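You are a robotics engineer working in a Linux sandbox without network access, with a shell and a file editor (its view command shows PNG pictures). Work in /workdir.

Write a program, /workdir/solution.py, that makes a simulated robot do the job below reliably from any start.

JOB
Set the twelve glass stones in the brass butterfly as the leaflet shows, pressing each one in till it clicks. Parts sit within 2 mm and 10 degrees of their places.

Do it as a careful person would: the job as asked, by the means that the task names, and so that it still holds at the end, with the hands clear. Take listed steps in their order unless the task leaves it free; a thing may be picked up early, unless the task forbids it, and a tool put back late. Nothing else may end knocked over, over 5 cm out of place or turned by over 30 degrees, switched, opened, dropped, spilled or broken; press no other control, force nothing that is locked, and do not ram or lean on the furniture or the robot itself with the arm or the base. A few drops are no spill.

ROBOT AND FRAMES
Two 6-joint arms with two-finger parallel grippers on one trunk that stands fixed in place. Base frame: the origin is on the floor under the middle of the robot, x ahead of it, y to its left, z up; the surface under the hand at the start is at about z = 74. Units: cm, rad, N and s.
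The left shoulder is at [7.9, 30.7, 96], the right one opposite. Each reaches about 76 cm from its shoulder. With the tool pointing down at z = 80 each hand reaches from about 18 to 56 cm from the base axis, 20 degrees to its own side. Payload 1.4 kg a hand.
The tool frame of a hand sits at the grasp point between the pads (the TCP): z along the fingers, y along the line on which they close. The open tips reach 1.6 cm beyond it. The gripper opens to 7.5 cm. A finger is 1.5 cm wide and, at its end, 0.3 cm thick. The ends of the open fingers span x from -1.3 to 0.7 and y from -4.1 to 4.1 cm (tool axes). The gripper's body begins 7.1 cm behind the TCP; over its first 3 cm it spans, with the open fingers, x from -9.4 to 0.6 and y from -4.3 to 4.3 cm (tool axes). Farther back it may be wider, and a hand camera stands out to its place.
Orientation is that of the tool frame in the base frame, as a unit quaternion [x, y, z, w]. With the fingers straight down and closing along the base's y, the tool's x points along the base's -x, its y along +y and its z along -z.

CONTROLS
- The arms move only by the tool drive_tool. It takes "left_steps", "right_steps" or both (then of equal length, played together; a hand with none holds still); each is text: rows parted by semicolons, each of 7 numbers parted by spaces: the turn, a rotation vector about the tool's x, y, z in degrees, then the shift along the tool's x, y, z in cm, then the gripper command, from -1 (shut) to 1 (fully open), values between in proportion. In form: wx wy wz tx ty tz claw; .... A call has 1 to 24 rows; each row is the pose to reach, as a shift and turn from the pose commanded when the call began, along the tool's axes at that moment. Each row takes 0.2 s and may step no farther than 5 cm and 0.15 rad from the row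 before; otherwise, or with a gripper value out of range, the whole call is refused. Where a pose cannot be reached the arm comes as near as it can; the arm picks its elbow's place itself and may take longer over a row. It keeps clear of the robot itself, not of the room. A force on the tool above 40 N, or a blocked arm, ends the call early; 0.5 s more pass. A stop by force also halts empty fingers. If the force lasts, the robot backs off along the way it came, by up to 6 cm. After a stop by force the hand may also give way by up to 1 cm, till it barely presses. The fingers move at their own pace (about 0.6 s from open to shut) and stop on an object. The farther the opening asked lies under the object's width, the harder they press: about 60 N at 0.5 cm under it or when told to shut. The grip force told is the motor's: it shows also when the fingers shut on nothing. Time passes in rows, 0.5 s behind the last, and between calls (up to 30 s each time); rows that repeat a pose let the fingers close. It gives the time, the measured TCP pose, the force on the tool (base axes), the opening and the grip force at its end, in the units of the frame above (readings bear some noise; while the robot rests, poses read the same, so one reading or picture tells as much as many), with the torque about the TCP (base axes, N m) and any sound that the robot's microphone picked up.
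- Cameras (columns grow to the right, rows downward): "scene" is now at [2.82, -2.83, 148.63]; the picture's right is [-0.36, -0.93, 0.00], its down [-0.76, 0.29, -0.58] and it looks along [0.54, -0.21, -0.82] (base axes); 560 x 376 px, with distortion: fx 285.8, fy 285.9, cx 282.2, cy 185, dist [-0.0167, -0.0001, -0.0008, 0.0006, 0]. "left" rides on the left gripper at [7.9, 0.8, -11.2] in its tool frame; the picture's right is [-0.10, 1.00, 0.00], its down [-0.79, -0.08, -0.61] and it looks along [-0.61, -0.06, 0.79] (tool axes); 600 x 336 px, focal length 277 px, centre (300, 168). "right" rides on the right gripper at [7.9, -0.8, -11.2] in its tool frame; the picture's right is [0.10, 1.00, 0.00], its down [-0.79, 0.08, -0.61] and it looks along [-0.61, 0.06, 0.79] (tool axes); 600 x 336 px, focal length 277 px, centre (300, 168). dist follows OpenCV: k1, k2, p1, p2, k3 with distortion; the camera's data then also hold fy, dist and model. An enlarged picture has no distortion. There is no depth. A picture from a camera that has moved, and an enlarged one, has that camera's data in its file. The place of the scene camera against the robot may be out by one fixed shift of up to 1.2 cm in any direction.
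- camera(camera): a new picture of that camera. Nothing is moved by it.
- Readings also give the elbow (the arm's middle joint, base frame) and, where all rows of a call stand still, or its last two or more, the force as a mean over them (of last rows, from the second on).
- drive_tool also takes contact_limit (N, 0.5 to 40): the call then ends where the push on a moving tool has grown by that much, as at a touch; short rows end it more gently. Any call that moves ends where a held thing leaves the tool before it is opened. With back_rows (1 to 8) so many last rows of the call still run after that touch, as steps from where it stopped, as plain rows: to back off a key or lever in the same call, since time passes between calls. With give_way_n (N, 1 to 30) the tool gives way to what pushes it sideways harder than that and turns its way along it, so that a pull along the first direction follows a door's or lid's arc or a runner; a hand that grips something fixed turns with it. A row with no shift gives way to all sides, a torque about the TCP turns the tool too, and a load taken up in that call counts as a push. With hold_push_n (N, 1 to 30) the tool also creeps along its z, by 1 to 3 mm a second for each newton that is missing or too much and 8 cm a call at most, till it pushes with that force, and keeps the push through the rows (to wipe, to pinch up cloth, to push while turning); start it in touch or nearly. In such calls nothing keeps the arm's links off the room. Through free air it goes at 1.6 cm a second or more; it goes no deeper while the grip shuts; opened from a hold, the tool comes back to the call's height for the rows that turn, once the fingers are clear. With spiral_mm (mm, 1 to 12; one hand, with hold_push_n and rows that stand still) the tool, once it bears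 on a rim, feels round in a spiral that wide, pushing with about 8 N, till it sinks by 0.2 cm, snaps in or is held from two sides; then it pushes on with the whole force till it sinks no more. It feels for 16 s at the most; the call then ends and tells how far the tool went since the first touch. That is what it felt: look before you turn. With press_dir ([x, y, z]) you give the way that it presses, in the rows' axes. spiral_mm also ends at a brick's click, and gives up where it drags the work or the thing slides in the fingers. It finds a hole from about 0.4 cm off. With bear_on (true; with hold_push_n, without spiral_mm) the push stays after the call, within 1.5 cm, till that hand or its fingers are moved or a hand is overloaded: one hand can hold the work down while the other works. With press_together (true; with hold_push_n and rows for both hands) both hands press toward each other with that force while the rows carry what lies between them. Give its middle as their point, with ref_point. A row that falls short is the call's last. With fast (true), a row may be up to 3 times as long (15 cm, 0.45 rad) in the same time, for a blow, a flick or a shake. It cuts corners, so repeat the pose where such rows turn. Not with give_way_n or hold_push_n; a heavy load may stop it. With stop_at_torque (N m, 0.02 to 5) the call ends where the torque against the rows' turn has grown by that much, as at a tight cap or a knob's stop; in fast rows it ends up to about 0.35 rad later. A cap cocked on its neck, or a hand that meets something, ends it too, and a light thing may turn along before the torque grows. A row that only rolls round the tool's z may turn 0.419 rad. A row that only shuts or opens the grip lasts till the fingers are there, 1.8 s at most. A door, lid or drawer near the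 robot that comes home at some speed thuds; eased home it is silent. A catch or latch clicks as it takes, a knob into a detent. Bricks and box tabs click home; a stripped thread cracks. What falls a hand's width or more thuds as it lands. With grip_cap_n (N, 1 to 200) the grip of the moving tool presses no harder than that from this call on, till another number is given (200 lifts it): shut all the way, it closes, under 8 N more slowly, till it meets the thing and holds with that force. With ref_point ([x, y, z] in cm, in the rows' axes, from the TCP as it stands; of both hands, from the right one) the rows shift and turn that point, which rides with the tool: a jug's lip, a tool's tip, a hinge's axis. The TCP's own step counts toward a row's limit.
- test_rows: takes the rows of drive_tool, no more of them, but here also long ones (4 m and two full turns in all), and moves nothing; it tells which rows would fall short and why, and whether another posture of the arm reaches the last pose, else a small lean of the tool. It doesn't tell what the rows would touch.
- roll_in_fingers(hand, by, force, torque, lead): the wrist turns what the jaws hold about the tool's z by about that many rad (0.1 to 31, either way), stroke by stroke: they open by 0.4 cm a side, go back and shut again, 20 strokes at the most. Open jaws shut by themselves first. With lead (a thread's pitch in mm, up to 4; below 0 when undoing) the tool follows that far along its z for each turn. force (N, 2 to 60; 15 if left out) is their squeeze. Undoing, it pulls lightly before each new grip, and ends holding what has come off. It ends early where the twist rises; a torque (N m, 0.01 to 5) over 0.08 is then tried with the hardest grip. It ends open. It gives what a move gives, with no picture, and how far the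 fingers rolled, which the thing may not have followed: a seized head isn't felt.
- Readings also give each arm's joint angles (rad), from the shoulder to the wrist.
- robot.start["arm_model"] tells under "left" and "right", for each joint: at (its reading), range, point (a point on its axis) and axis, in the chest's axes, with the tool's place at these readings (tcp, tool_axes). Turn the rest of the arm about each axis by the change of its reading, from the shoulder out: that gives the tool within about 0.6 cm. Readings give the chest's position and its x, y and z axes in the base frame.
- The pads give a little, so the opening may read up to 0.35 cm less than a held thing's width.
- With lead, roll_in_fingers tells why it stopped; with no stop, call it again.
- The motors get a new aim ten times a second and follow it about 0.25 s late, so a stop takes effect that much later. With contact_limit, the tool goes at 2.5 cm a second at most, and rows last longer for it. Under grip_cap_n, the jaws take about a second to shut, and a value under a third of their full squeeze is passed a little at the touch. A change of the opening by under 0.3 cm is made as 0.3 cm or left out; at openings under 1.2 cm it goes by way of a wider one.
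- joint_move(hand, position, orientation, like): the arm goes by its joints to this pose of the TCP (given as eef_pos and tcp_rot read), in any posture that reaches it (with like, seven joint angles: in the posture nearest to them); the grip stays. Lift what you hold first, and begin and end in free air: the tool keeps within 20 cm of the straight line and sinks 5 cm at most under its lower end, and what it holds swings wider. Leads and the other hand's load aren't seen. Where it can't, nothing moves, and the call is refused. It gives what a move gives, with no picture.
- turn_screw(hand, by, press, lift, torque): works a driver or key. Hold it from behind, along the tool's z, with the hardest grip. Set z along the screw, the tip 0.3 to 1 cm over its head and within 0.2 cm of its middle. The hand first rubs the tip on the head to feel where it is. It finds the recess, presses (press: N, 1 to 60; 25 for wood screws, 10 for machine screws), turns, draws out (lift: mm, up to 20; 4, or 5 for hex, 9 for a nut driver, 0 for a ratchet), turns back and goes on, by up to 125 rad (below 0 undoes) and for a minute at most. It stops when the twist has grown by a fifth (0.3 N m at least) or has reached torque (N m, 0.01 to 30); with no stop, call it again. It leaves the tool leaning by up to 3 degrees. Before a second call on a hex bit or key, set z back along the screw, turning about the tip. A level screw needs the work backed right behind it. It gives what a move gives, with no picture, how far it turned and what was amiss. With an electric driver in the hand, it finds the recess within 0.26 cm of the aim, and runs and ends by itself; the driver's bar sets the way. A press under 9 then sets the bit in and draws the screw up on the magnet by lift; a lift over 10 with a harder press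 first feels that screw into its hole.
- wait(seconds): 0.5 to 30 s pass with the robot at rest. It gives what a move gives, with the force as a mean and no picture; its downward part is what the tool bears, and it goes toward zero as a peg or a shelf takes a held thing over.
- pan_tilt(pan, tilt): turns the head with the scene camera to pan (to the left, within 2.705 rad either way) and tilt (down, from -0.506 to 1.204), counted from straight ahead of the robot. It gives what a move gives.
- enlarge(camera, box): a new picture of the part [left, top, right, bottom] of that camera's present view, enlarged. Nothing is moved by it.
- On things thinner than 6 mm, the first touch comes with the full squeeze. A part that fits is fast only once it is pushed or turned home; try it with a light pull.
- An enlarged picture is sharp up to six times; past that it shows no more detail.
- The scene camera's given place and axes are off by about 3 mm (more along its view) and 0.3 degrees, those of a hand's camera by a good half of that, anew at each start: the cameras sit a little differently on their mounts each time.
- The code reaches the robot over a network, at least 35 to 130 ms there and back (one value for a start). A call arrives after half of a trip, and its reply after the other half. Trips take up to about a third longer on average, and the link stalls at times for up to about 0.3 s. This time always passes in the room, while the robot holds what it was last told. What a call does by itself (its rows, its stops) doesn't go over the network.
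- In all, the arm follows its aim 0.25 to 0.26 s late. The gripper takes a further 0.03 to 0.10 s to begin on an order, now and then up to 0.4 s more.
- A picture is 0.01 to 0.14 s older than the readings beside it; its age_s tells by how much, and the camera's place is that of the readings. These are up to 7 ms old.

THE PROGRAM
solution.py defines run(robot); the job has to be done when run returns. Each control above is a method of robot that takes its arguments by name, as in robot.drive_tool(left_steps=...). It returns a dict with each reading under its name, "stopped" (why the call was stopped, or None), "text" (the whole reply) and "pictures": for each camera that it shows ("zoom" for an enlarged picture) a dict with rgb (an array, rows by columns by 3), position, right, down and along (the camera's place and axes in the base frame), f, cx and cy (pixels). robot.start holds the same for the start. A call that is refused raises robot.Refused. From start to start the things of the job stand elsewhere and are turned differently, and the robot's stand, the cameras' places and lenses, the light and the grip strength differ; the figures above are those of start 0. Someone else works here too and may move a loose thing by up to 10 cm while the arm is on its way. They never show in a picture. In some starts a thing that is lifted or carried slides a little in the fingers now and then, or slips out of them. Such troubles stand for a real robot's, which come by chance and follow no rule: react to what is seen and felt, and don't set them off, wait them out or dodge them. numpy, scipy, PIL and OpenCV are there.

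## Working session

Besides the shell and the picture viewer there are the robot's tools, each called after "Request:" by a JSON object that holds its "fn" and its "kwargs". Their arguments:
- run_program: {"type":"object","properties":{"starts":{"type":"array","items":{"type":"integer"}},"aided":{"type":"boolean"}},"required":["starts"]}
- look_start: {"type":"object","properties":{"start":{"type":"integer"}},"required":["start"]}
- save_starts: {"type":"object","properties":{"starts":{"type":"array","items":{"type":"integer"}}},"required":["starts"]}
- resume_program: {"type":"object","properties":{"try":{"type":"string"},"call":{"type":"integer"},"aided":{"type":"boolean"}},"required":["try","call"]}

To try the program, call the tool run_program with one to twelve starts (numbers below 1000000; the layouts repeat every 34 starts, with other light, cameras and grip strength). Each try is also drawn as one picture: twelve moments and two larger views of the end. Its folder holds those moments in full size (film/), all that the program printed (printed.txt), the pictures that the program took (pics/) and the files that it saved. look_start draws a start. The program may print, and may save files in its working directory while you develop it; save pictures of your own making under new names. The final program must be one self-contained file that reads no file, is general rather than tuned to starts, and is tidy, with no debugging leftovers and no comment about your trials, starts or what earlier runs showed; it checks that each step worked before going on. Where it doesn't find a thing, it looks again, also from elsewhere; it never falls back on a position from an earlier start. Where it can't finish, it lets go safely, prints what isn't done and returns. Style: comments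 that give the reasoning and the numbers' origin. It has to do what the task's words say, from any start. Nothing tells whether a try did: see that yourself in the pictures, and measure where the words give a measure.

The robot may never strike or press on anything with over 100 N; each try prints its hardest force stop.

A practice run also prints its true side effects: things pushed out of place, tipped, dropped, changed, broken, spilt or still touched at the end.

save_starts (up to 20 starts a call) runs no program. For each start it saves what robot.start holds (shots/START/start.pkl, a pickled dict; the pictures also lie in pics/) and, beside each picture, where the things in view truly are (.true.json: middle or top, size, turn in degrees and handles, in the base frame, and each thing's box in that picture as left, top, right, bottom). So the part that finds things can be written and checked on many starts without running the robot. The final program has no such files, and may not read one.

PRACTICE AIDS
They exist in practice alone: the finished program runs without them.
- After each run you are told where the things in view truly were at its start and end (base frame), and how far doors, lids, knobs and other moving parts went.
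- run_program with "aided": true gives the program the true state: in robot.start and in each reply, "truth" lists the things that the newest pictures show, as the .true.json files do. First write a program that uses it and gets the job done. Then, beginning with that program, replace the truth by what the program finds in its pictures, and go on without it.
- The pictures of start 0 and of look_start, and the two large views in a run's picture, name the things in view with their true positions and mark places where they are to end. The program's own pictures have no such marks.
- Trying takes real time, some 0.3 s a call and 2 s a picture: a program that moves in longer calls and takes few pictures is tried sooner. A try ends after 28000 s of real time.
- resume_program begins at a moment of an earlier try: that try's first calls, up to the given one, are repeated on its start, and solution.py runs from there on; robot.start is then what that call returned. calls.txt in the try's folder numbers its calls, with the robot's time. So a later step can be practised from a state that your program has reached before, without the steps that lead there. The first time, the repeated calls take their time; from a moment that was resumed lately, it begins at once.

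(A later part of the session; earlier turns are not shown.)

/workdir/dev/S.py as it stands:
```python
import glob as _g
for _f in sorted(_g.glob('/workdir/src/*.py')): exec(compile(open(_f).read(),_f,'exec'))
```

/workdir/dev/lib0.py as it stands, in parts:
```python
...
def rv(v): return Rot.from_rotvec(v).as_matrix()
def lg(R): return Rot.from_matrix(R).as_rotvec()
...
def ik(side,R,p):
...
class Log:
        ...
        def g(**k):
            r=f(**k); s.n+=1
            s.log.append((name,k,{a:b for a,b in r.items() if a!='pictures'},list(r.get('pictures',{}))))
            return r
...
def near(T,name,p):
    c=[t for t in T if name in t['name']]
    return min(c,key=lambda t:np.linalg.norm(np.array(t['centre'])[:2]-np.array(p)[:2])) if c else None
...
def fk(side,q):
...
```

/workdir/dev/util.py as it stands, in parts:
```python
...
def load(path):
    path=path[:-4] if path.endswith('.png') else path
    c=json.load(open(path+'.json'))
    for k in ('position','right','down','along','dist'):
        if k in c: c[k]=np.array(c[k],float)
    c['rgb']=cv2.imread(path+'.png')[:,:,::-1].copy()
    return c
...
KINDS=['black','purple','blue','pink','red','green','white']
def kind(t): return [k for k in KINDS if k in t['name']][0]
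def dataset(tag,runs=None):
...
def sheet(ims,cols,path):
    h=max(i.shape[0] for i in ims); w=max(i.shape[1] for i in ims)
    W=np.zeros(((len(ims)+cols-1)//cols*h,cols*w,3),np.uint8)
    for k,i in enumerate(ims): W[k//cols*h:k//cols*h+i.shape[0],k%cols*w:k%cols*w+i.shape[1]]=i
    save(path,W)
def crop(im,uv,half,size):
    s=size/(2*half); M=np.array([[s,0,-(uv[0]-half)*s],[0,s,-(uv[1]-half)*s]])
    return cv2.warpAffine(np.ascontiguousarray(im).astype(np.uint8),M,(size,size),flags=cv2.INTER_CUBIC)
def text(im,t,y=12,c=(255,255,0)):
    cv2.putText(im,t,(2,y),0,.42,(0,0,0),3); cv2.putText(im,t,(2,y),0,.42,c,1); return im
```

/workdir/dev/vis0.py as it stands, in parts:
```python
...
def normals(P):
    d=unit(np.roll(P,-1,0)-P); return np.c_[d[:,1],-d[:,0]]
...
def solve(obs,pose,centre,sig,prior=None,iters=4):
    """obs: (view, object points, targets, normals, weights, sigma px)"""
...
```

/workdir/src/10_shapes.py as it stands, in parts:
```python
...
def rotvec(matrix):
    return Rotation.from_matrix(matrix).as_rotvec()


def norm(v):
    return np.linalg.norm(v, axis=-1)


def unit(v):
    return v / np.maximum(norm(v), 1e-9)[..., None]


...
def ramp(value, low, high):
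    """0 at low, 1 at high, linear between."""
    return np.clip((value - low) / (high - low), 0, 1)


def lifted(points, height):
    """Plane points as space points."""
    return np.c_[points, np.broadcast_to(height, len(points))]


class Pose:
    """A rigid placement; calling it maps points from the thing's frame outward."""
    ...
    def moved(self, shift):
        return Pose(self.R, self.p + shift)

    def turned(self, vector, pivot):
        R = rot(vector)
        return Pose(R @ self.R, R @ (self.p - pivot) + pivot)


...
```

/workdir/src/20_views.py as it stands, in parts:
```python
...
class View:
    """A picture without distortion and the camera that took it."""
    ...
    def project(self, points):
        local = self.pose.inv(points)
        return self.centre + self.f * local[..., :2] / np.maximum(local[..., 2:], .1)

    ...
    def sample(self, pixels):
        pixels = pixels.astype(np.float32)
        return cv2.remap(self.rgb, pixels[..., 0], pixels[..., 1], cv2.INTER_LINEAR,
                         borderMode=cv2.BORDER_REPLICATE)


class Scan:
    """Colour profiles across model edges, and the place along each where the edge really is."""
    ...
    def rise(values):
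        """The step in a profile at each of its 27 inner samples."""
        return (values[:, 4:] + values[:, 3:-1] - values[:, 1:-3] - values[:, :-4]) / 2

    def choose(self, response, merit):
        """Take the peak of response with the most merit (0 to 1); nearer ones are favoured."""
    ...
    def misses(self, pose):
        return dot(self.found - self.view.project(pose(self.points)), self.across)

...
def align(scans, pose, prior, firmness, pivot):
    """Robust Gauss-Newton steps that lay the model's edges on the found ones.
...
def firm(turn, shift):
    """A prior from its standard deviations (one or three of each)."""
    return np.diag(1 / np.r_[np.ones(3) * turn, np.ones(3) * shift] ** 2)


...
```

```bash
cd /workdir; python3 - <<'E'
import pickle,json,numpy as np
for s in range(0,34,3):
    d=pickle.load(open(f'shots/{s}/start.pkl','rb')); T=json.load(open(f'shots/{s}/pics/000_scene.true.json'))['things']
    b=[t for t in T if 'butterfly' in t['name']][0]
    print(s,d['chest position'],d['chest axes'][0],d['chest axes'][2],b['foot_top_z'],b['centre'],b['yaw'],d['pictures']['scene']['position'],d['right_grip_width'])
print(list(d)); print(d['arm_model']['right']); print(set(t['name'] for s in range(34) for t in json.load(open(f'shots/{s}/pics/000_scene.true.json'))['things']))
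E
cat > src/30_stones.py <<'E'


# ---------------------------------------------------------------- seeing the stones

TALL = 1.4
TIERS = [(0, 1), (.85, 1), (1.2, .82), (TALL, .55)]
MIDDLE = Z * TALL / 2
HUES = {'blue': (222, 32, .2, .4), 'purple': (290, 40, .15, .3), 'pink': (343, 26, .18, .3),
        'red': (0, 20, .4, .55), 'green': (120, 55, .18, .33)}


def likeness(kind, rgb, ground):
    """How much each pixel looks like this kind of stone (0 to 1); ground is the surroundings' brightness."""
    hue, strength, value = np.moveaxis(cv2.cvtColor(np.float32(rgb), cv2.COLOR_RGB2HSV), -1, 0)
    if kind == 'black':
        return ramp(value / ground, .7, .45) * ramp(strength, .75, .5)
    if kind == 'white':
        return ramp(strength, .5, .3) * ramp(value / ground, .4, .7)
    middle, width, pale, strong = HUES[kind]
    return ramp(np.abs((hue - middle + 180) % 360 - 180), width, .6 * width) * ramp(strength, pale, strong)


def contrast(rgb):
    """Colours on a log scale, so that a step counts alike in light and shade."""
    return np.log(rgb + 20)


class Stone:
    """A stone's shape: a prism under a two-tier crown, its origin in the middle of its flat foot."""

    def __init__(self, kind, tiers=TIERS):
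        self.kind, self.plan = kind, PLANS[kind]
        n = len(self.plan)
        self.period = 2 * np.pi / (2 if kind in ('black', 'purple') else n)
        self.corners = np.concatenate([lifted(self.plan * size, z) for z, size in tiers])
        self.radius = norm(self.plan).max()
        faces = [list(range(n))[::-1], list(range(3 * n, 4 * n))]
        faces += [[t + i, t + (i + 1) % n, t + n + (i + 1) % n, t + n + i]
                  for t in (0, n, 2 * n) for i in range(n)]
        a, b, c = self.corners[[f[:3] for f in faces]].transpose(1, 0, 2)
        self.normals = unit(np.cross(b - a, c - a))
        self.levels = dot(self.normals, a)
        edges = {}
        for k, face in enumerate(faces):
            for ends in zip(face, face[1:] + face[:1]):
                edges.setdefault(tuple(sorted(ends)), []).append(k)
        self.ends, self.faces = self.corners[list(edges)], np.array(list(edges.values()))
        span = self.ends[:, 1] - self.ends[:, 0]
        counts = np.maximum(np.round(norm(span) / .28), 1).astype(int)
        self.edge = np.repeat(np.arange(len(span)), counts)
        share = np.concatenate([(np.arange(k) + .5) / k for k in counts])
        self.points = self.ends[self.edge, 0] + share[:, None] * span[self.edge]
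        self.tangents = unit(span)[self.edge]

    def facing(self, eye):
        """For each edge, how many of its two faces look at eye: 1 on the silhouette, 2 inside it."""
        return (self.normals @ eye > self.levels)[self.faces].sum(1)

    def scan(self, view, pose, reach, ground):
        seen = self.facing(pose.inv(view.pose.p))[self.edge]
        keep = seen == 1 if reach > .2 else seen > 0
        outward = self.normals[self.faces[self.edge[keep]]].sum(1)
        scan = Scan(view, pose, self.points[keep], self.tangents[keep], outward, reach)
        scan.silhouette = seen[keep] == 1
        step = norm(Scan.rise(contrast(scan.colours)))
        like = likeness(self.kind, scan.colours, ground)
        inside = np.maximum.accumulate(like[:, ::-1], 1)[:, ::-1]
        bounds = .5 + .5 * inside[:, :-4] - .4 * like[:, 4:] * (self.kind != 'white')
        merit = ramp(step, .02, .2) ** .5 * np.where(scan.silhouette[:, None], bounds, .6)
        return scan.choose(step, merit)

    def fit(self, view, pose, reaches, firmness, prior=None):
        """The pose that suits the view, and how well: the length of found edge less that of missing."""
        ground = np.percentile(view.rgb[::8, ::8].max(-1), 60)
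        prior = prior or pose
        for reach in reaches:
            scan = self.scan(view, pose, reach, ground)
            pose = align([scan], pose, prior, firmness, MIDDLE)
        agreement = scan.agreement(pose)
        score = np.sum(agreement - np.where(scan.silhouette, .3, .15)) / np.sum(scan.silhouette)
        return pose, score, scan

    def attitudes(self):
        """Orientations about 25 degrees apart, those of a stone on its foot, side or crown among them."""
        turns = np.linspace(0, self.period, max(1, round(self.period / (15 * DEG))), endpoint=False)
        for tilt, count in ((0, 1), (22, 6), (45, 10), (67, 12), (90, 18), (135, 8), (180, 1)):
            for heading in np.linspace(0, 2 * np.pi, count, endpoint=False):
                for turn in turns:
                    yield rot(Z * heading) @ rot(Y * tilt * DEG) @ rot(Z * turn)

    def template(self, view, pose, zoom):
        """The stone as edge directions and area, drawn round its middle with zoom times the view's scale."""
        half = int((self.radius + .8) * view.scale(pose(MIDDLE)) * zoom)
        image = np.zeros((2 * half + 1, 2 * half + 1, 3), np.float32)
        ends = (view.project(pose(self.ends)) - view.project(pose(MIDDLE))) * zoom + half
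        seen = self.facing(pose.inv(view.pose.p))
        d = ends[:, 1] - ends[:, 0]
        angle = 2 * np.arctan2(d[:, 0], -d[:, 1])
        for sort, weight in ((2, .25), (1, 1)):
            for (a, b), t in zip(np.int32(ends[seen == sort] * 16), angle[seen == sort]):
                cv2.line(image, a, b, (weight * np.cos(t), weight * np.sin(t), 0), 1, cv2.LINE_8, 4)
        area = np.zeros(image.shape[:2], np.float32)
        cv2.fillConvexPoly(area, cv2.convexHull(np.int32(ends.reshape(-1, 2) * 16)), 1, cv2.LINE_8, 4)
        ring = cv2.dilate(area, np.ones((5, 5))) - area
        image[..., :2] /= norm(d[seen == 1]).sum()
        image[..., 2] = (area / area.sum() - ring / ring.sum()) * (.3 if self.kind == 'white' else 1)
        return image

    def evidence(self, rgb, ground):
        """What templates are matched with: the direction (doubled) of colour edges, and the likeness."""
        smooth = cv2.GaussianBlur(contrast(rgb), (0, 0), .8)
        gx, gy = (cv2.Sobel(smooth, -1, *axes) / 8 for axes in ((1, 0), (0, 1)))
        edges = np.dstack([dot(gx, gx) - dot(gy, gy), 2 * dot(gx, gy)]) / (dot(gx, gx) + dot(gy, gy) + .03 ** 2)[..., None]
        return np.dstack([edges, likeness(self.kind, rgb, ground)]).astype(np.float32)

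    def find(self, view, near, within):
        """The pose of a stone whose middle is within so many cm of near, however it lies, and its score."""
        scale, pixel = view.scale(near), view.project(near)
        zoom = 12 / scale
        side = 2 * int((within + self.radius + .9) * 12) + 1
        warp = np.c_[np.eye(2) * zoom, side // 2 - pixel * zoom]
        patch = cv2.warpAffine(cv2.GaussianBlur(view.rgb, (0, 0), .35 / zoom), warp, (side, side),
                               borderMode=cv2.BORDER_REPLICATE)
        evidence = self.evidence(patch, np.percentile(patch.max(-1), 60))
        guesses = []
        for R in self.attitudes():
            match = cv2.matchTemplate(evidence, self.template(view, Pose(R, near - R @ MIDDLE), zoom), cv2.TM_CCORR)
            _, best, _, place = cv2.minMaxLoc(match)
            ray = view.ray(pixel + (np.array(place) - len(match) // 2) / zoom)
            middle = view.pose.p + ray * (near[2] - view.pose.p[2]) / ray[2]
            guesses.append((best + .06 * (abs(R[2, 2]) > .99), Pose(R, middle - R @ MIDDLE)))
        guesses.sort(key=lambda guess: -guess[0])
        fits = [self.fit(view, pose, (.2, .15, .1, .07, .07), firm(.15, [1, 1, .5])) for _, pose in guesses[:20]]
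        return max(fits, key=lambda fit: fit[1] + .05 * (fit[0].R[2, 2] > .99))
E
cat > dev/t6.py <<'E'
import sys,time; sys.path.insert(0,'dev')
from util import *
from S import *
tag=sys.argv[1]
D=dataset(tag); ST={k:Stone(k) for k in KINDS}; ims=[]; out=[]; t0=time.time()
def draw(v,st,T,size=150,half=2.1):
    c=v.project(T(MIDDLE)); h=half*v.scale(T(MIDDLE)); im=crop(v.rgb,c,h,size); seen=st.facing(T.inv(v.pose.p))
    for a,b in ((v.project(T(st.ends[seen>0]))-c+h)*size/2/h*16).astype(np.int32): cv2.line(im,a,b,(255,255,0),1,cv2.LINE_AA,4)
    return im
bad=[]
for f,t in D:
    v=View(load(f)); st=ST[kind(t)]; T,sc,scan=st.find(v,np.array(t['centre']),2.5 if tag=='hand' else 1.8)
    tilt=np.arccos(T.R[2,2])/DEG; out.append((f,t,T.R,T.p,sc))
    if abs(tilt-t['tilt'])>10:
        bad+=[text(crop(v.rgb,v.project(T(MIDDLE)),2.1*v.scale(T(MIDDLE)),150),f[14:16]+' '+f[-12:-9]+' %d'%t['tilt']),text(draw(v,st,T),'%d %.2f'%(tilt,sc))]
print(time.time()-t0,len(D),len(bad)//2)
for k in KINDS: print(k,np.sort([o[4] for o in out if kind(o[1])==k]).round(2))
pickle.dump(out,open('dev/fit_%s.pkl'%tag,'wb')); sheet(bad[:64],8,'v/a.png')
E
python3 dev/t6.py hand
```

```text
0 [-0.0, -0.0, 96.0] [1.0, -0.0004, 0.0] [0.0, 0.0, 1.0] [73.9, 74.8] [63.3, -16.1, 74.3] -91.0 [  2.82  -2.83 148.63] 7.49
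3 [-0.0, -0.02, 96.0] [1.0, -0.0004, 0.0] [0.0, 0.0, 1.0] [73.9, 74.8] [46.0, -6.2, 74.3] 178.0 [  1.88  -0.19 147.24] 7.5
6 [0.0, 0.01, 96.02] [1.0, 0.0, 0.0] [0.0, 0.0, 1.0] [73.9, 74.8] [63.4, -20.3, 74.3] 90.0 [  2.6   -2.31 148.21] 7.5
9 [0.0, 0.0, 96.01] [1.0, -0.0004, 0.0] [0.0, 0.0, 1.0] [73.9, 74.8] [45.1, -26.8, 74.3] 95.0 [  2.38  -0.94 147.71] 7.49
12 [0.0, -0.0, 96.0] [1.0, -0.0004, 0.0] [0.0, 0.0, 1.0] [73.9, 74.8] [50.8, -8.6, 74.3] -179.0 [  1.59  -2.52 147.4 ] 7.51
15 [0.02, -0.0, 96.0] [1.0, -0.0004, 0.0] [0.0, 0.0, 1.0] [73.9, 74.8] [55.1, -19.2, 74.3] 87.0 [  2.49  -1.23 147.86] 7.5
18 [-0.01, -0.0, 95.99] [1.0, -0.0004, 0.0] [0.0, 0.0, 1.0] [73.9, 74.8] [44.1, -0.2, 74.3] 93.0 [  1.38  -2.11 147.13] 7.5
21 [-0.0, 0.0, 96.0] [1.0, -0.0004, 0.0] [0.0, 0.0, 1.0] [73.9, 74.8] [59.0, -13.1, 74.3] -88.0 [  2.91  -0.93 148.23] 7.5
24 [-0.01, 0.01, 96.0] [1.0, -0.0004, 0.0] [0.0, 0.0, 1.0] [73.9, 74.8] [49.8, 0.5, 74.3] -89.0 [  2.35  -0.89 147.67] 7.49
27 [-0.01, 0.02, 96.0] [1.0, -0.0004, 0.0] [0.0, 0.0, 1.0] [73.9, 74.8] [58.1, 4.8, 74.3] -84.0 [  3.54  -1.59 149.05] 7.52
30 [-0.0, 0.0, 96.01] [1.0, 0.0, 0.0] [0.0, 0.0, 1.0] [73.9, 74.8] [59.5, -7.7, 74.3] 83.0 [  2.8   -1.28 148.16] 7.5
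33 [0.0, -0.01, 96.01] [1.0, -0.0004, 0.0] [0.0, 0.0, 1.0] [73.9, 74.8] [48.4, -9.0, 74.3] 87.0 [  2.39   1.01 147.72] 7.51
['stopped', 'text', 'time_s', 'left_eef_pos', 'left_tcp_rot', 'left_force', 'left_wrist_torque', 'left_grip_width', 'left_finger_force', 'left_joint angles', 'left_elbow', 'right_eef_pos', 'right_tcp_rot', 'right_force', 'right_wrist_torque', 'right_grip_width', 'right_finger_force', 'right_joint angles', 'right_elbow', 'chest position', 'chest axes', 'head pan, tilt', 'pictures', 'arm_model']
{'at': [0.46234, 0.1398, 0.0, 1.65876, 1.33622, 1.56224, 0.46164], 'range': [[-2.58309, 3.01942], [-1.53589, 2.05949], [0.0, 0.0], [0.03491, 3.05433], [-1.53589, 1.53589], [0.03491, 3.10669], [-2.05949, 2.05949]], 'point': [[6.0, -30.0, -4.09], [7.79, -29.11, 0.0], [7.79, -29.11, 0.0], [11.08, -27.46, 26.14], [33.65, -16.21, 26.45], [37.24, -14.43, 19.08], [33.71, -16.16, 15.52]], 'axis': [[0.0, 0.0, 1.0], [-0.4461, 0.895, 0.0], [0.0, 0.0, 0.0], [-0.4461, 0.895, 0.0], [-0.4461, 0.895, 0.0], [-0.895, -0.4461, -0.0068], [0.0023, 0.0107, -0.9999]], 'slides': [False, False, False, False, False, False, False], 'tcp': [29.34, -16.02, 2.42], 'tool_axes': [[-1.0, -0.0008, -0.0023], [-0.0008, 0.9999, 0.0107], [0.0023, 0.0107, -0.9999]]}
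{'pink mailer front wall', 'pink mailer left front ear', 'six-sided green stone', 'fir figure', 'brass butterfly', 'daisy figure', 'small round white stone', 'medium round red stone', 'beige bead board', 'ladybird figure', 'pink mailer left outer wall', 'brass candle holder', 'bracelet box', 'long black stone', 'large round blue stone', 'cream candle', 'oval purple stone', 'square pink stone'}
95.18647193908691 105 17
black [0.33 0.33 0.33 0.36 0.4  0.47 0.56 0.63 0.66 0.72]
purple [-0.44 -0.12  0.26  0.37  0.49  0.63  0.66  0.67  0.7 ]
blue [0.19 0.35 0.55 0.56 0.56 0.6  0.62 0.69 0.72 0.73 0.73 0.77 0.83 0.93 0.95 1.11]
pink [0.28 0.31 0.37 0.38 0.41 0.42 0.44 0.44 0.46 0.5  0.53 0.54 0.54 0.56 0.59 0.7  0.74]
red [0.53 0.54 0.65 0.66 0.66 0.71 0.8  0.82 0.83 0.9  1.05 1.07 1.09 1.14 1.15 1.29 1.31]
green [-0.1   0.47  0.54  0.54  0.55  0.58  0.6   0.6   0.63  0.63  0.64  0.66  0.68  0.71  0.8   0.82]
white [0.39 0.4  0.47 0.47 0.54 0.58 0.68 0.71 0.76 0.8  0.81 0.83 0.88 0.9  0.91 0.91 0.93 0.94 0.95 1.15]
```

View /workdir/v/a.png

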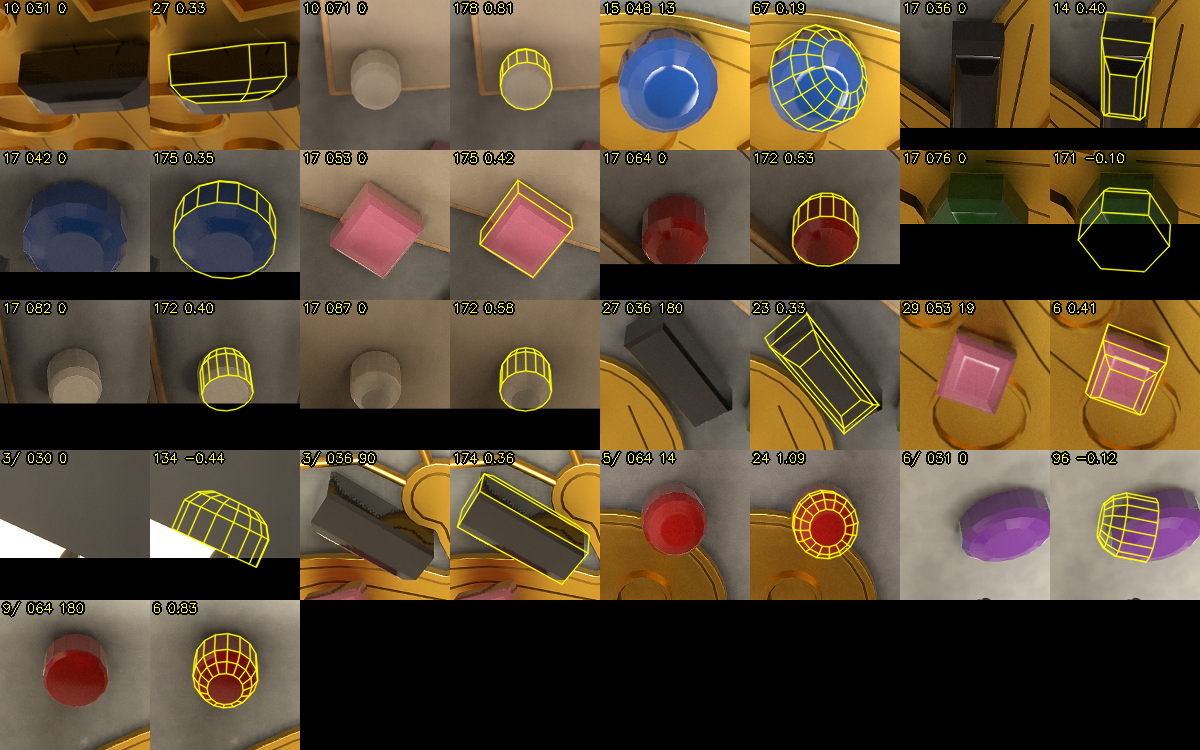

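```bash
cd /workdir; cat > dev/t7.py <<'E'
import sys,time; sys.path.insert(0,'dev')
from util import *
from S import *
out=pickle.load(open('dev/fit_hand.pkl','rb'))
for k in KINDS:
    D=[(View(load(f)),Pose(R,p)) for f,t,R,p,sc in out if kind(t)==k and abs(np.arccos(R[2,2])/DEG-t['tilt'])<10 and sc>.4]
    x=np.array([.85,1.2,.82,.55,1.4,1.,0]); mk=lambda x:Stone(k,[(x[6]*0,1-x[6]),(x[0],1),(x[1],x[2]),(x[4],x[3])])
    for it in range(8):
        st=mk(x); n=5; H=np.eye(n)*10; g=np.zeros(n); scs=[]
        for i,(v,T) in enumerate(D):
            T,sc,s=st.fit(v,T,(.15,.1,.1) if it<4 else (.07,.07),firm(.3,3)); D[i]=(v,T); scs.append(sc)
            keep=st.facing(T.inv(v.pose.p))[st.edge]>0
            if keep.sum()!=len(s.points): continue
            e=st.edge[keep]; share=norm(s.points-st.ends[e,0])/norm(st.ends[e,1]-st.ends[e,0]); m=s.misses(T); J=[]
            for j in range(n):
                E=mk(x+1e-3*np.eye(7)[j]).ends[e]; P=E[:,0]+share[:,None]*(E[:,1]-E[:,0]); J.append(dot(v.project(T(P))-v.project(T(s.points)),s.across)/1e-3)
            for j in range(6):
                d=np.eye(6)[j]*1e-3; J.append(dot(v.project(T.turned(d[:3],T.p).moved(d[3:])(s.points))-v.project(T(s.points)),s.across)/1e-3)
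            J=np.array(J).T; W=s.weight/(1+(m/s.sigma)**2)**2; A=J.T@(J*W[:,None]); b=J.T@(W*m); Ci=np.linalg.inv(A[n:,n:]+np.eye(6))
            H+=A[:n,:n]-A[:n,n:]@Ci@A[n:,:n]; g+=b[:n]-A[:n,n:]@Ci@b[n:]
        H[4,4]+=1e7; x[:n]+=np.linalg.solve(H,g)
    print(k,len(D),x[:5],np.round(np.median(scs),2))
E
python3 dev/t7.py
```

```text
black 5 [0.957 1.217 0.838 0.558 1.4  ] 0.78
purple 5 [0.943 1.214 0.846 0.568 1.4  ] 0.83
blue 14 [0.968 1.238 0.844 0.561 1.399] 0.92
pink 11 [0.888 1.158 0.847 0.565 1.4  ] 0.67
red 14 [0.959 1.232 0.845 0.565 1.4  ] 1.07
green 15 [0.929 1.224 0.848 0.564 1.399] 0.74
white 16 [0.901 1.152 0.839 0.596 1.4  ] 1.0
```

```bash
cd /workdir; sed -i 's/^TIERS = .*/TIERS = [(0, 1), (.95, 1), (1.22, .845), (TALL, .56)]/' src/30_stones.py; python3 dev/t6.py hand; sed -i 's/x=np.array(\[.85,1.2,.82,.55,1.4,1.,0\])/x=np.array([.95,1.22,.845,.56,1.4,1.,0])/' dev/t7.py; python3 dev/t7.py
```

```text
93.27596497535706 105 10
black [0.34 0.34 0.36 0.52 0.52 0.66 0.7  0.78 0.84 0.87]
purple [-0.45 -0.13  0.35  0.6   0.73  0.81  0.82  0.86  1.04]
blue [0.11 0.22 0.69 0.75 0.77 0.79 0.83 0.86 0.91 0.92 0.96 0.96 0.98 0.99 1.09 1.19]
pink [0.32 0.38 0.5  0.51 0.52 0.56 0.56 0.56 0.57 0.58 0.6  0.61 0.61 0.68 0.7  0.71 0.88]
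red [0.59 0.6  0.67 0.71 0.77 0.85 0.95 0.95 0.97 0.98 1.04 1.06 1.21 1.28 1.29 1.29 1.42]
green [-0.1   0.54  0.62  0.64  0.64  0.65  0.72  0.74  0.79  0.81  0.84  0.87  0.89  0.9   0.91  0.95]
white [0.4  0.49 0.53 0.58 0.58 0.62 0.75 0.78 0.8  0.82 0.83 0.94 0.96 0.98 1.04 1.07 1.11 1.11 1.16 1.17]
black 7 [0.971 1.231 0.839 0.558 1.4  ] 0.76
purple 6 [0.944 1.218 0.85  0.57  1.4  ] 0.79
blue 14 [0.967 1.237 0.843 0.561 1.399] 0.92
pink 15 [0.927 1.206 0.849 0.565 1.4  ] 0.62
red 14 [0.963 1.233 0.844 0.563 1.4  ] 1.09
green 15 [0.937 1.228 0.847 0.564 1.399] 0.76
white 16 [0.924 1.179 0.837 0.572 1.4  ] 1.0/workdir/dev/t6.py:13: RuntimeWarning: invalid value encountered in arccos
  tilt=np.arccos(T.R[2,2])/DEG; out.append((f,t,T.R,T.p,sc))
/workdir/dev/t7.py:6: RuntimeWarning: invalid value encountered in arccos
  D=[(View(load(f)),Pose(R,p)) for f,t,R,p,sc in out if kind(t)==k and abs(np.arccos(R[2,2])/DEG-t['tilt'])<10 and sc>.4]
```

View /workdir/v/a.png

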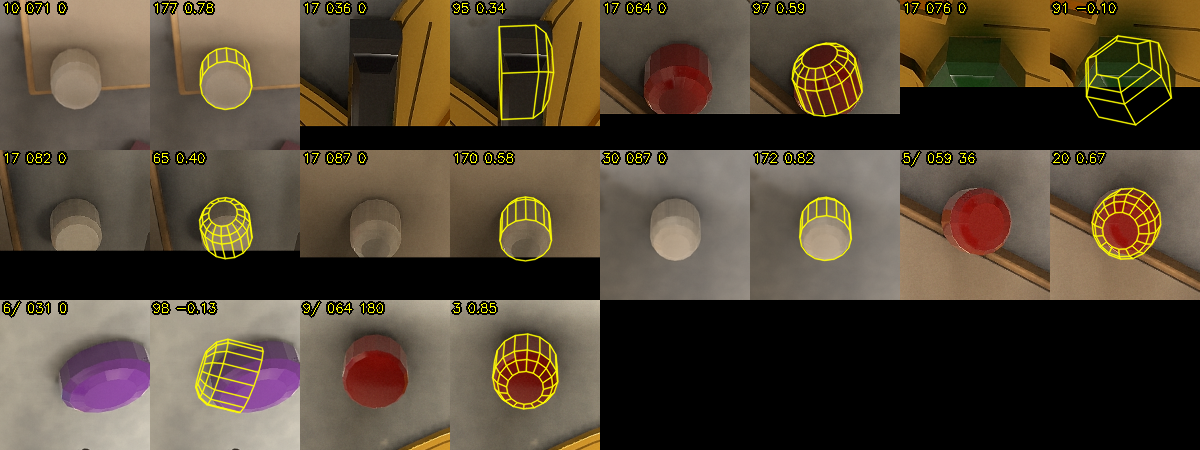

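```bash
cd /workdir; sed -i 's/^TIERS = .*/TIERS = [(0, 1), (.95, 1), (1.225, .845), (TALL, .563)]/' src/30_stones.py; python3 - <<'E'
import sys; sys.path.insert(0,'dev')
from util import *
import lib0
np.set_printoptions(precision=1,suppress=True,linewidth=170)
L=pickle.load(open('runs/006_start11/log.pkl','rb')); C=pickle.load(open('runs/006_start11/cmds.pkl','rb'))
def rd(r,s='right'): return lib0.ik(s,Rot.from_quat(r[s+'_tcp_rot']).as_matrix(),np.array(r[s+'_eef_pos']))
rows=[]
for n,R,p in C[:36]:
    qa=lib0.ik('right',R,p); q=rd(L[n-1][2]); prev=[l for l in L[:n-1] if l[0]=='drive_tool'][-1]
    # direction near the end of the path
    q0=rd(prev[2]); R0,p0=lib0.fk('right',q0); qm=lib0.ik('right',R@lib0.rv(.15*lib0.lg(R.T@R0)),p+.15*(p0-p))
    rows.append((q,(qa-q)*1000,(qa-qm)*1000))
for j in range(6):
    for sg in (1,-1):
        v=np.array([l[j] for q,l,d in rows if d[j]*sg>8]); print(j+1,sg,len(v),'mean %.1f sd %.1f'%(v.mean(),v.std()),np.sort(v)[[0,-1]])
print(L[C[0][0]-1][2]['text'])
for j in range(6):
    print(j+1,' '.join('%.0f/%.0f'%(1000*(lib0.ik('right',R,p)[j]-lib0.ik('right',*C[59][1:])[j]),1000*(rd(L[n-1][2])[j]-lib0.ik('right',*C[59][1:])[j])) for n,R,p in C[50+18*j:68+18*j]))
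E
```

```text
1 1 14 mean 3.5 sd 2.1 [-0.7  9.1]
1 -1 15 mean -4.7 sd 1.2 [-7.  -2.6]
2 1 20 mean 13.5 sd 4.5 [ 5.  24.4]
2 -1 11 mean -14.5 sd 4.0 [-19.8  -5.4]
3 1 16 mean 5.3 sd 6.8 [-8.5 19. ]
3 -1 20 mean -10.6 sd 8.3 [-30.7   4.7]
4 1 20 mean 7.9 sd 4.8 [-1.4 18.9]
4 -1 13 mean -5.6 sd 6.5 [-17.2   7.3]
5 1 17 mean 7.3 sd 2.4 [ 2.2 11.3]
5 -1 14 mean -5.9 sd 2.3 [-9.9 -2.4]
6 1 17 mean 9.0 sd 2.8 [ 3.1 15.5]
6 -1 18 mean -8.8 sd 2.4 [-12.3  -3.7]
time_s: 10.9
left_eef_pos: [27.98, 42.08, 97.94]
left_tcp_rot: [-0.003, 1.0, 0.007, 0.003]
left_force: [-2.1, -1.6, -1.0]
left_wrist_torque: [0.04, -0.05, 0.03]
left_grip_width: 7.5
left_finger_force: 0.1
left_joint angles: [-0.424, 0.059, 0.0, 1.766, 1.306, 1.581, -0.419]
left_elbow: [9.21, 31.5, 122.38]
right_eef_pos: [49.71, -17.68, 80.83]
right_tcp_rot: [-0.453, 0.885, 0.048, 0.093]
right_force: [-2.3, -1.0, -0.1]
right_wrist_torque: [-0.02, 0.01, -0.06]
right_grip_width: 0.42
right_finger_force: 0.0
right_joint angles: [0.286, 0.815, 0.0, 1.353, 0.808, 1.443, -0.649]
right_elbow: [26.41, -24.0, 114.11]
right joints allow a turn about the tool's z of: [2.793, -1.396]
chest position: [0.02, -0.01, 95.99]
chest axes: [[1.0, 0.0, 0.0], [0.0, 1.0, 0.0], [0.0, 0.0, 1.0]]
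head pan, tilt: [-0.314, 0.998]
1 4/0 8/3 12/7 16/11 20/16 16/14 12/12 8/10 4/9 0/4 -4/2 -8/-4 -12/-7 -16/-10 -12/-9 -8/-8 -4/-5 0/-5
2 4/-7 8/-7 12/-6 16/2 20/6 16/7 12/5 8/5 4/5 0/6 -4/6 -8/6 -12/6 -16/4 -12/4 -8/4 -4/2 0/2
3 4/13 8/10 12/16 16/19 20/20 16/23 12/21 8/10 4/13 0/12 -4/5 -8/-2 -12/-11 -16/-12 -12/-13 -8/-9 -4/-7 0/7
4 6/-3 12/12 18/13 24/13 30/31 24/29 18/13 12/16 6/3 0/3 -6/-12 -12/-9 -18/-25 -24/-23 -18/-21 -12/-22 -6/-4 0/-4
5 6/1 12/5 18/12 24/20 30/18 24/18 18/16 12/14 6/10 0/8 -6/1 -12/-6 -18/-10 -24/-19 -18/-17 -12/-11 -6/-13 0/-9
6 10/5 20/9 30/22 40/34 50/41 40/40 30/35 20/26 10/17 0/9 -10/4 -20/-13 -30/-21 -40/-31 -30/-28 -20/-24 -10/-21 0/-12
```

```bash
cd /workdir; python3 - <<'E'
import sys; sys.path.insert(0,'dev')
from util import *
from S import *
L=pickle.load(open('runs/006_start11/log.pkl','rb'))
for d in sorted(glob.glob('runs/008*'))[:3]: L+=pickle.load(open(d+'/log.pkl','rb'))
def fk(side,j,c):
    s=1 if side=='right' else -1
    a,q2,q3,q4,q5,q6=s*j[0],j[1],j[3],j[4],s*(np.pi/2-j[5]),s*j[6]
    B=np.array([6,-30.*s,96]); r=np.array([np.cos(a),np.sin(a),0]); n=np.array([-r[1],r[0],0])
    d=lambda t: np.sin(t)*r+np.cos(t)*Z
    u=d(q2+q3+q4); W=B+c[0]*r+c[1]*d(q2)+c[2]*d(q2+q3-c[3])+c[4]*u
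    z=np.cos(q5)*u+np.sin(q5)*n; x0=np.cross(n,u); y0=np.cross(z,x0)
    x=np.cos(q6)*x0+np.sin(q6)*y0
    return np.stack([x,np.cross(z,x),z],1),W+c[5]*z+c[6]*x+c[7]*np.cross(z,x)
for side in ('right','left'):
    D=[(r[side+'_joint angles'],Rotation.from_quat(r[side+'_tcp_rot']).as_matrix(),np.array(r[side+'_eef_pos'])) for n,k,r,p in L if n=='drive_tool' and side+'_steps' in k]
    def f(c): return np.array([np.r_[rotvec(fk(side,j,c)[0]@R.T)*10,fk(side,j,c)[1]-p] for j,R,p in D])
    c0=np.array([2,26.4,25.22,.24,7.4,16.6,4.4,0]); print(len(D),f(c0).mean(0),f(c0).std(0))
    s=least_squares(lambda c:np.r_[f(c).ravel(),.3*(c-c0)],c0); print(s.x,f(s.x).mean(0),f(s.x).std(0))
# camera in tool
L=pickle.load(open('runs/006_start11/log.pkl','rb')); fs=sorted(glob.glob('runs/006_start11/pics/*right.png'))[1:]; M=[]
for n,k,r,p in L:
    if n=='drive_tool': last=r
    if n=='camera' and k['camera']=='right':
        T=Pose(*fk('right',last['right_joint angles'],c0)).inv@View(load(fs[len(M)])).pose; M.append(np.r_[rotvec(T.R),T.p])
print(np.mean(M,0),np.std(M,0))
E
```

```text
289 [ 0.     0.002  0.003 -0.017 -0.     0.022] [0.01  0.012 0.012 0.03  0.028 0.033]
[ 1.98  26.411 25.234  0.24   7.397 16.632  4.389 -0.004] [ 0.     0.002  0.003 -0.     0.002 -0.   ] [0.01  0.012 0.012 0.028 0.028 0.033]
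34 [ 0.002  0.    -0.    -0.014  0.012  0.02 ] [0.011 0.011 0.013 0.028 0.029 0.032]
[ 2.009 26.407 25.221  0.24   7.382 16.65   4.409  0.002] [ 0.002  0.    -0.     0.     0.002 -0.   ] [0.011 0.011 0.013 0.027 0.028 0.032]
[ -0.534  -0.484   1.417   7.905  -0.746 -11.271] [0.001 0.001 0.001 0.038 0.028 0.028]
```

```bash
cd /workdir; python3 - <<'E'
import sys; sys.path.insert(0,'dev')
from util import *
from S import *
ims=[]
def rect(f,r,side):
    v=View(load(f)); T=Pose(Rotation.from_quat(r[side+'_tcp_rot']).as_matrix(),r[side+'_eef_pos'])
    gy,gz=np.meshgrid(np.arange(-6,6,1/45),np.arange(-8,3,1/45)); im=v.sample(v.project(T(np.stack([0*gy+.65,gy,gz],-1))))
    im=np.clip(255*(im/255)**.6,0,255).astype(np.uint8)
    for y in range(-6,6): im[::6,(y+6)*45]=(255,0,0)
    for z in range(-8,3): im[(z+8)*45,::6]=(255,0,0) if z else (0,255,0)
    return text(im,'%.2f'%r[side+'_grip_width'])
d=pickle.load(open('shots/0/start.pkl','rb')); ims.append(rect('shots/0/pics/000_left.png',d,'left'))
for run in ('006_start11','008_start9'):
    L=pickle.load(open('runs/%s/log.pkl'%run,'rb'))
    for i,(n,k,r,p) in enumerate(L):
        if n=='drive_tool': last=r
        if n=='camera' and k['camera']=='right': break
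    ims.append(rect(sorted(glob.glob('runs/%s/pics/*right.png'%run))[1],last,'right'))
sheet(ims,3,'v/a.png')
E
ls runs/004_start28/pics runs/005_start28/pics | head -40
```

```text
runs/004_start28/pics:
000_left.json
000_left.png
000_right.json
000_right.png
000_scene.json
000_scene.png
005_scene.json
005_scene.png
006_zoom.json
006_zoom.png
007_zoom.json
007_zoom.png
008_zoom.json
008_zoom.png
009_zoom.json
009_zoom.png
010_zoom.json
010_zoom.png
013_right.json
013_right.png
014_zoom.json
014_zoom.png
015_zoom.json
015_zoom.png
090_right.json
090_right.png
091_zoom.json
091_zoom.png
092_scene.json
092_scene.png
093_zoom.json
093_zoom.png

runs/005_start28/pics:
000_left.json
000_left.png
000_right.json
000_right.png
000_scene.json
```

View /workdir/v/a.png

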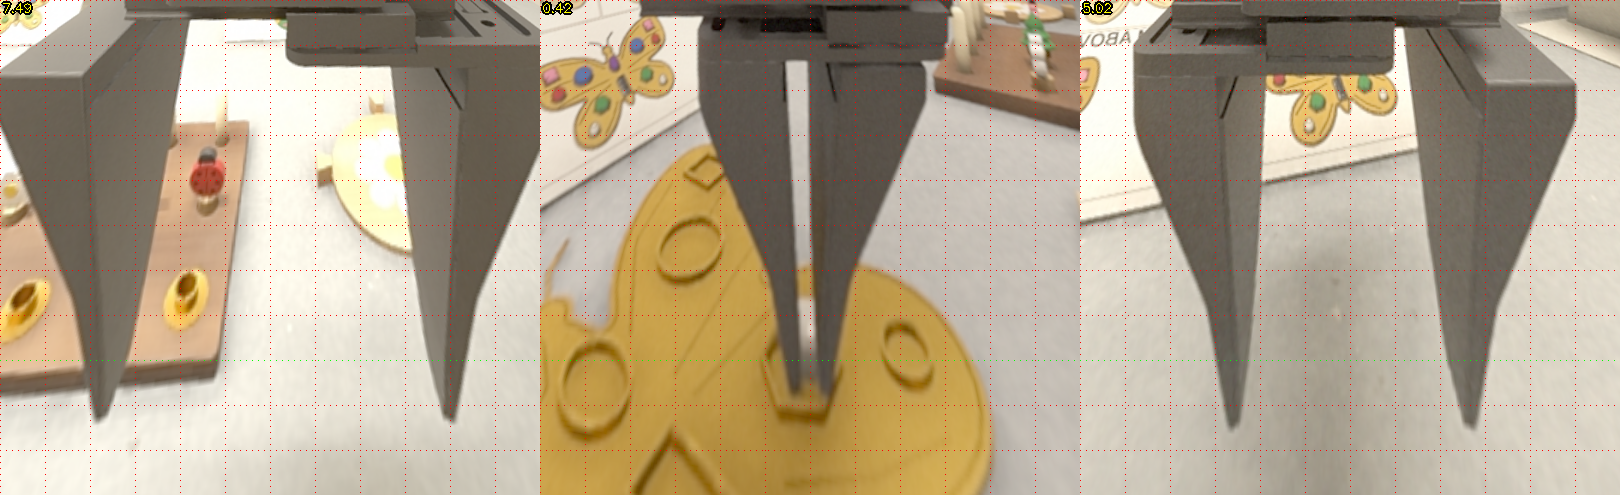

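```bash
cd /workdir; cat > src/35_fingers.py <<'E'


# ---------------------------------------------------------------- seeing the fingers

TIP = np.array([.65, 0, 1.6])   # the corner of the finger's end on the camera's side (tool frame)


def see_fingers(views, width):
    """The tool's true pose in the frame of these hand views, from the dark outline of the fingertips."""
    points, tangents, outward = [], [], []
    for side in (-1, 1):
        back = np.linspace([TIP[0], width / 2 + .31, 1.4], [TIP[0], width / 2 + .66, -.9], 12)
        end = np.linspace([TIP[0], width / 2 + .06, 1.6], [TIP[0], width / 2 + .18, 1.6], 6)
        for line, out in ((back, side * Y), (end, Z)):
            points += list(line * [1, side, 1])
            tangents += [unit(line[1] - line[0]) * [1, side, 1]] * len(line)
            outward += [out] * len(line)
    pose = Pose()
    for reach in (.5, .4, .3, .15, .1):
        scans = [Scan(view, pose, *map(np.array, (points, tangents, outward)), reach) for view in views]
        for scan in scans:
            light = scan.colours.mean(-1)
            step = Scan.rise(light)
            scan.choose(step, ramp(step / (light[:, :-4] + 20), .1, .6))
        pose = align(scans, pose, Pose(), firm(.001, .25), TIP)
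    return pose, np.mean([scan.agreement(pose).mean() for scan in scans])
E
python3 - <<'E'
import sys; sys.path.insert(0,'dev')
from util import *
from S import *
out=[];ims=[]
for s in range(34):
    d=pickle.load(open(f'shots/{s}/start.pkl','rb'))
    for side in ('left','right'):
        v=View(d['pictures'][side]); v.pose=Pose(Rotation.from_quat(d[side+'_tcp_rot']).as_matrix(),d[side+'_eef_pos']).inv@v.pose
        P,a=see_fingers([v],d[side+'_grip_width']); out.append([*(P(TIP)-TIP),a,*v.pose.p])
out=np.array(out); print(np.sort(out[:,3]).round(2)); g=out[:,3]>.55
for k in (0,1): o=out[k::2][g[k::2]]; print(len(o),o.mean(0),o.std(0))
print(out[22:24]); print(np.abs(out[g,:3]).max(0))
E
```

```text
[0.45 0.45 0.48 0.49 0.52 0.61 0.62 0.66 0.67 0.67 0.72 0.72 0.72 0.74 0.76 0.77 0.78 0.8  0.8  0.81 0.81 0.82 0.82 0.82 0.83 0.84 0.86 0.87 0.88 0.88 0.88 0.88 0.88
 0.88 0.89 0.89 0.9  0.91 0.91 0.91 0.91 0.91 0.92 0.92 0.92 0.92 0.92 0.92 0.92 0.93 0.93 0.93 0.93 0.93 0.93 0.93 0.93 0.94 0.94 0.94 0.94 0.94 0.94 0.94 0.94 0.94
 0.95 0.95]
31 [ -0.015  -0.018  -0.224   0.834   7.901   0.772 -11.337] [0.147 0.11  0.117 0.097 0.048 0.045 0.021]
32 [ -0.047   0.003  -0.197   0.888   7.885  -0.778 -11.288] [0.176 0.127 0.147 0.072 0.042 0.038 0.016]
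[[ -0.304  -0.126  -0.164   0.725   7.827   0.787 -11.344]
 [ -0.301   0.021  -0.19    0.808   7.916  -0.724 -11.308]]
[0.366 0.302 0.48 ]
```

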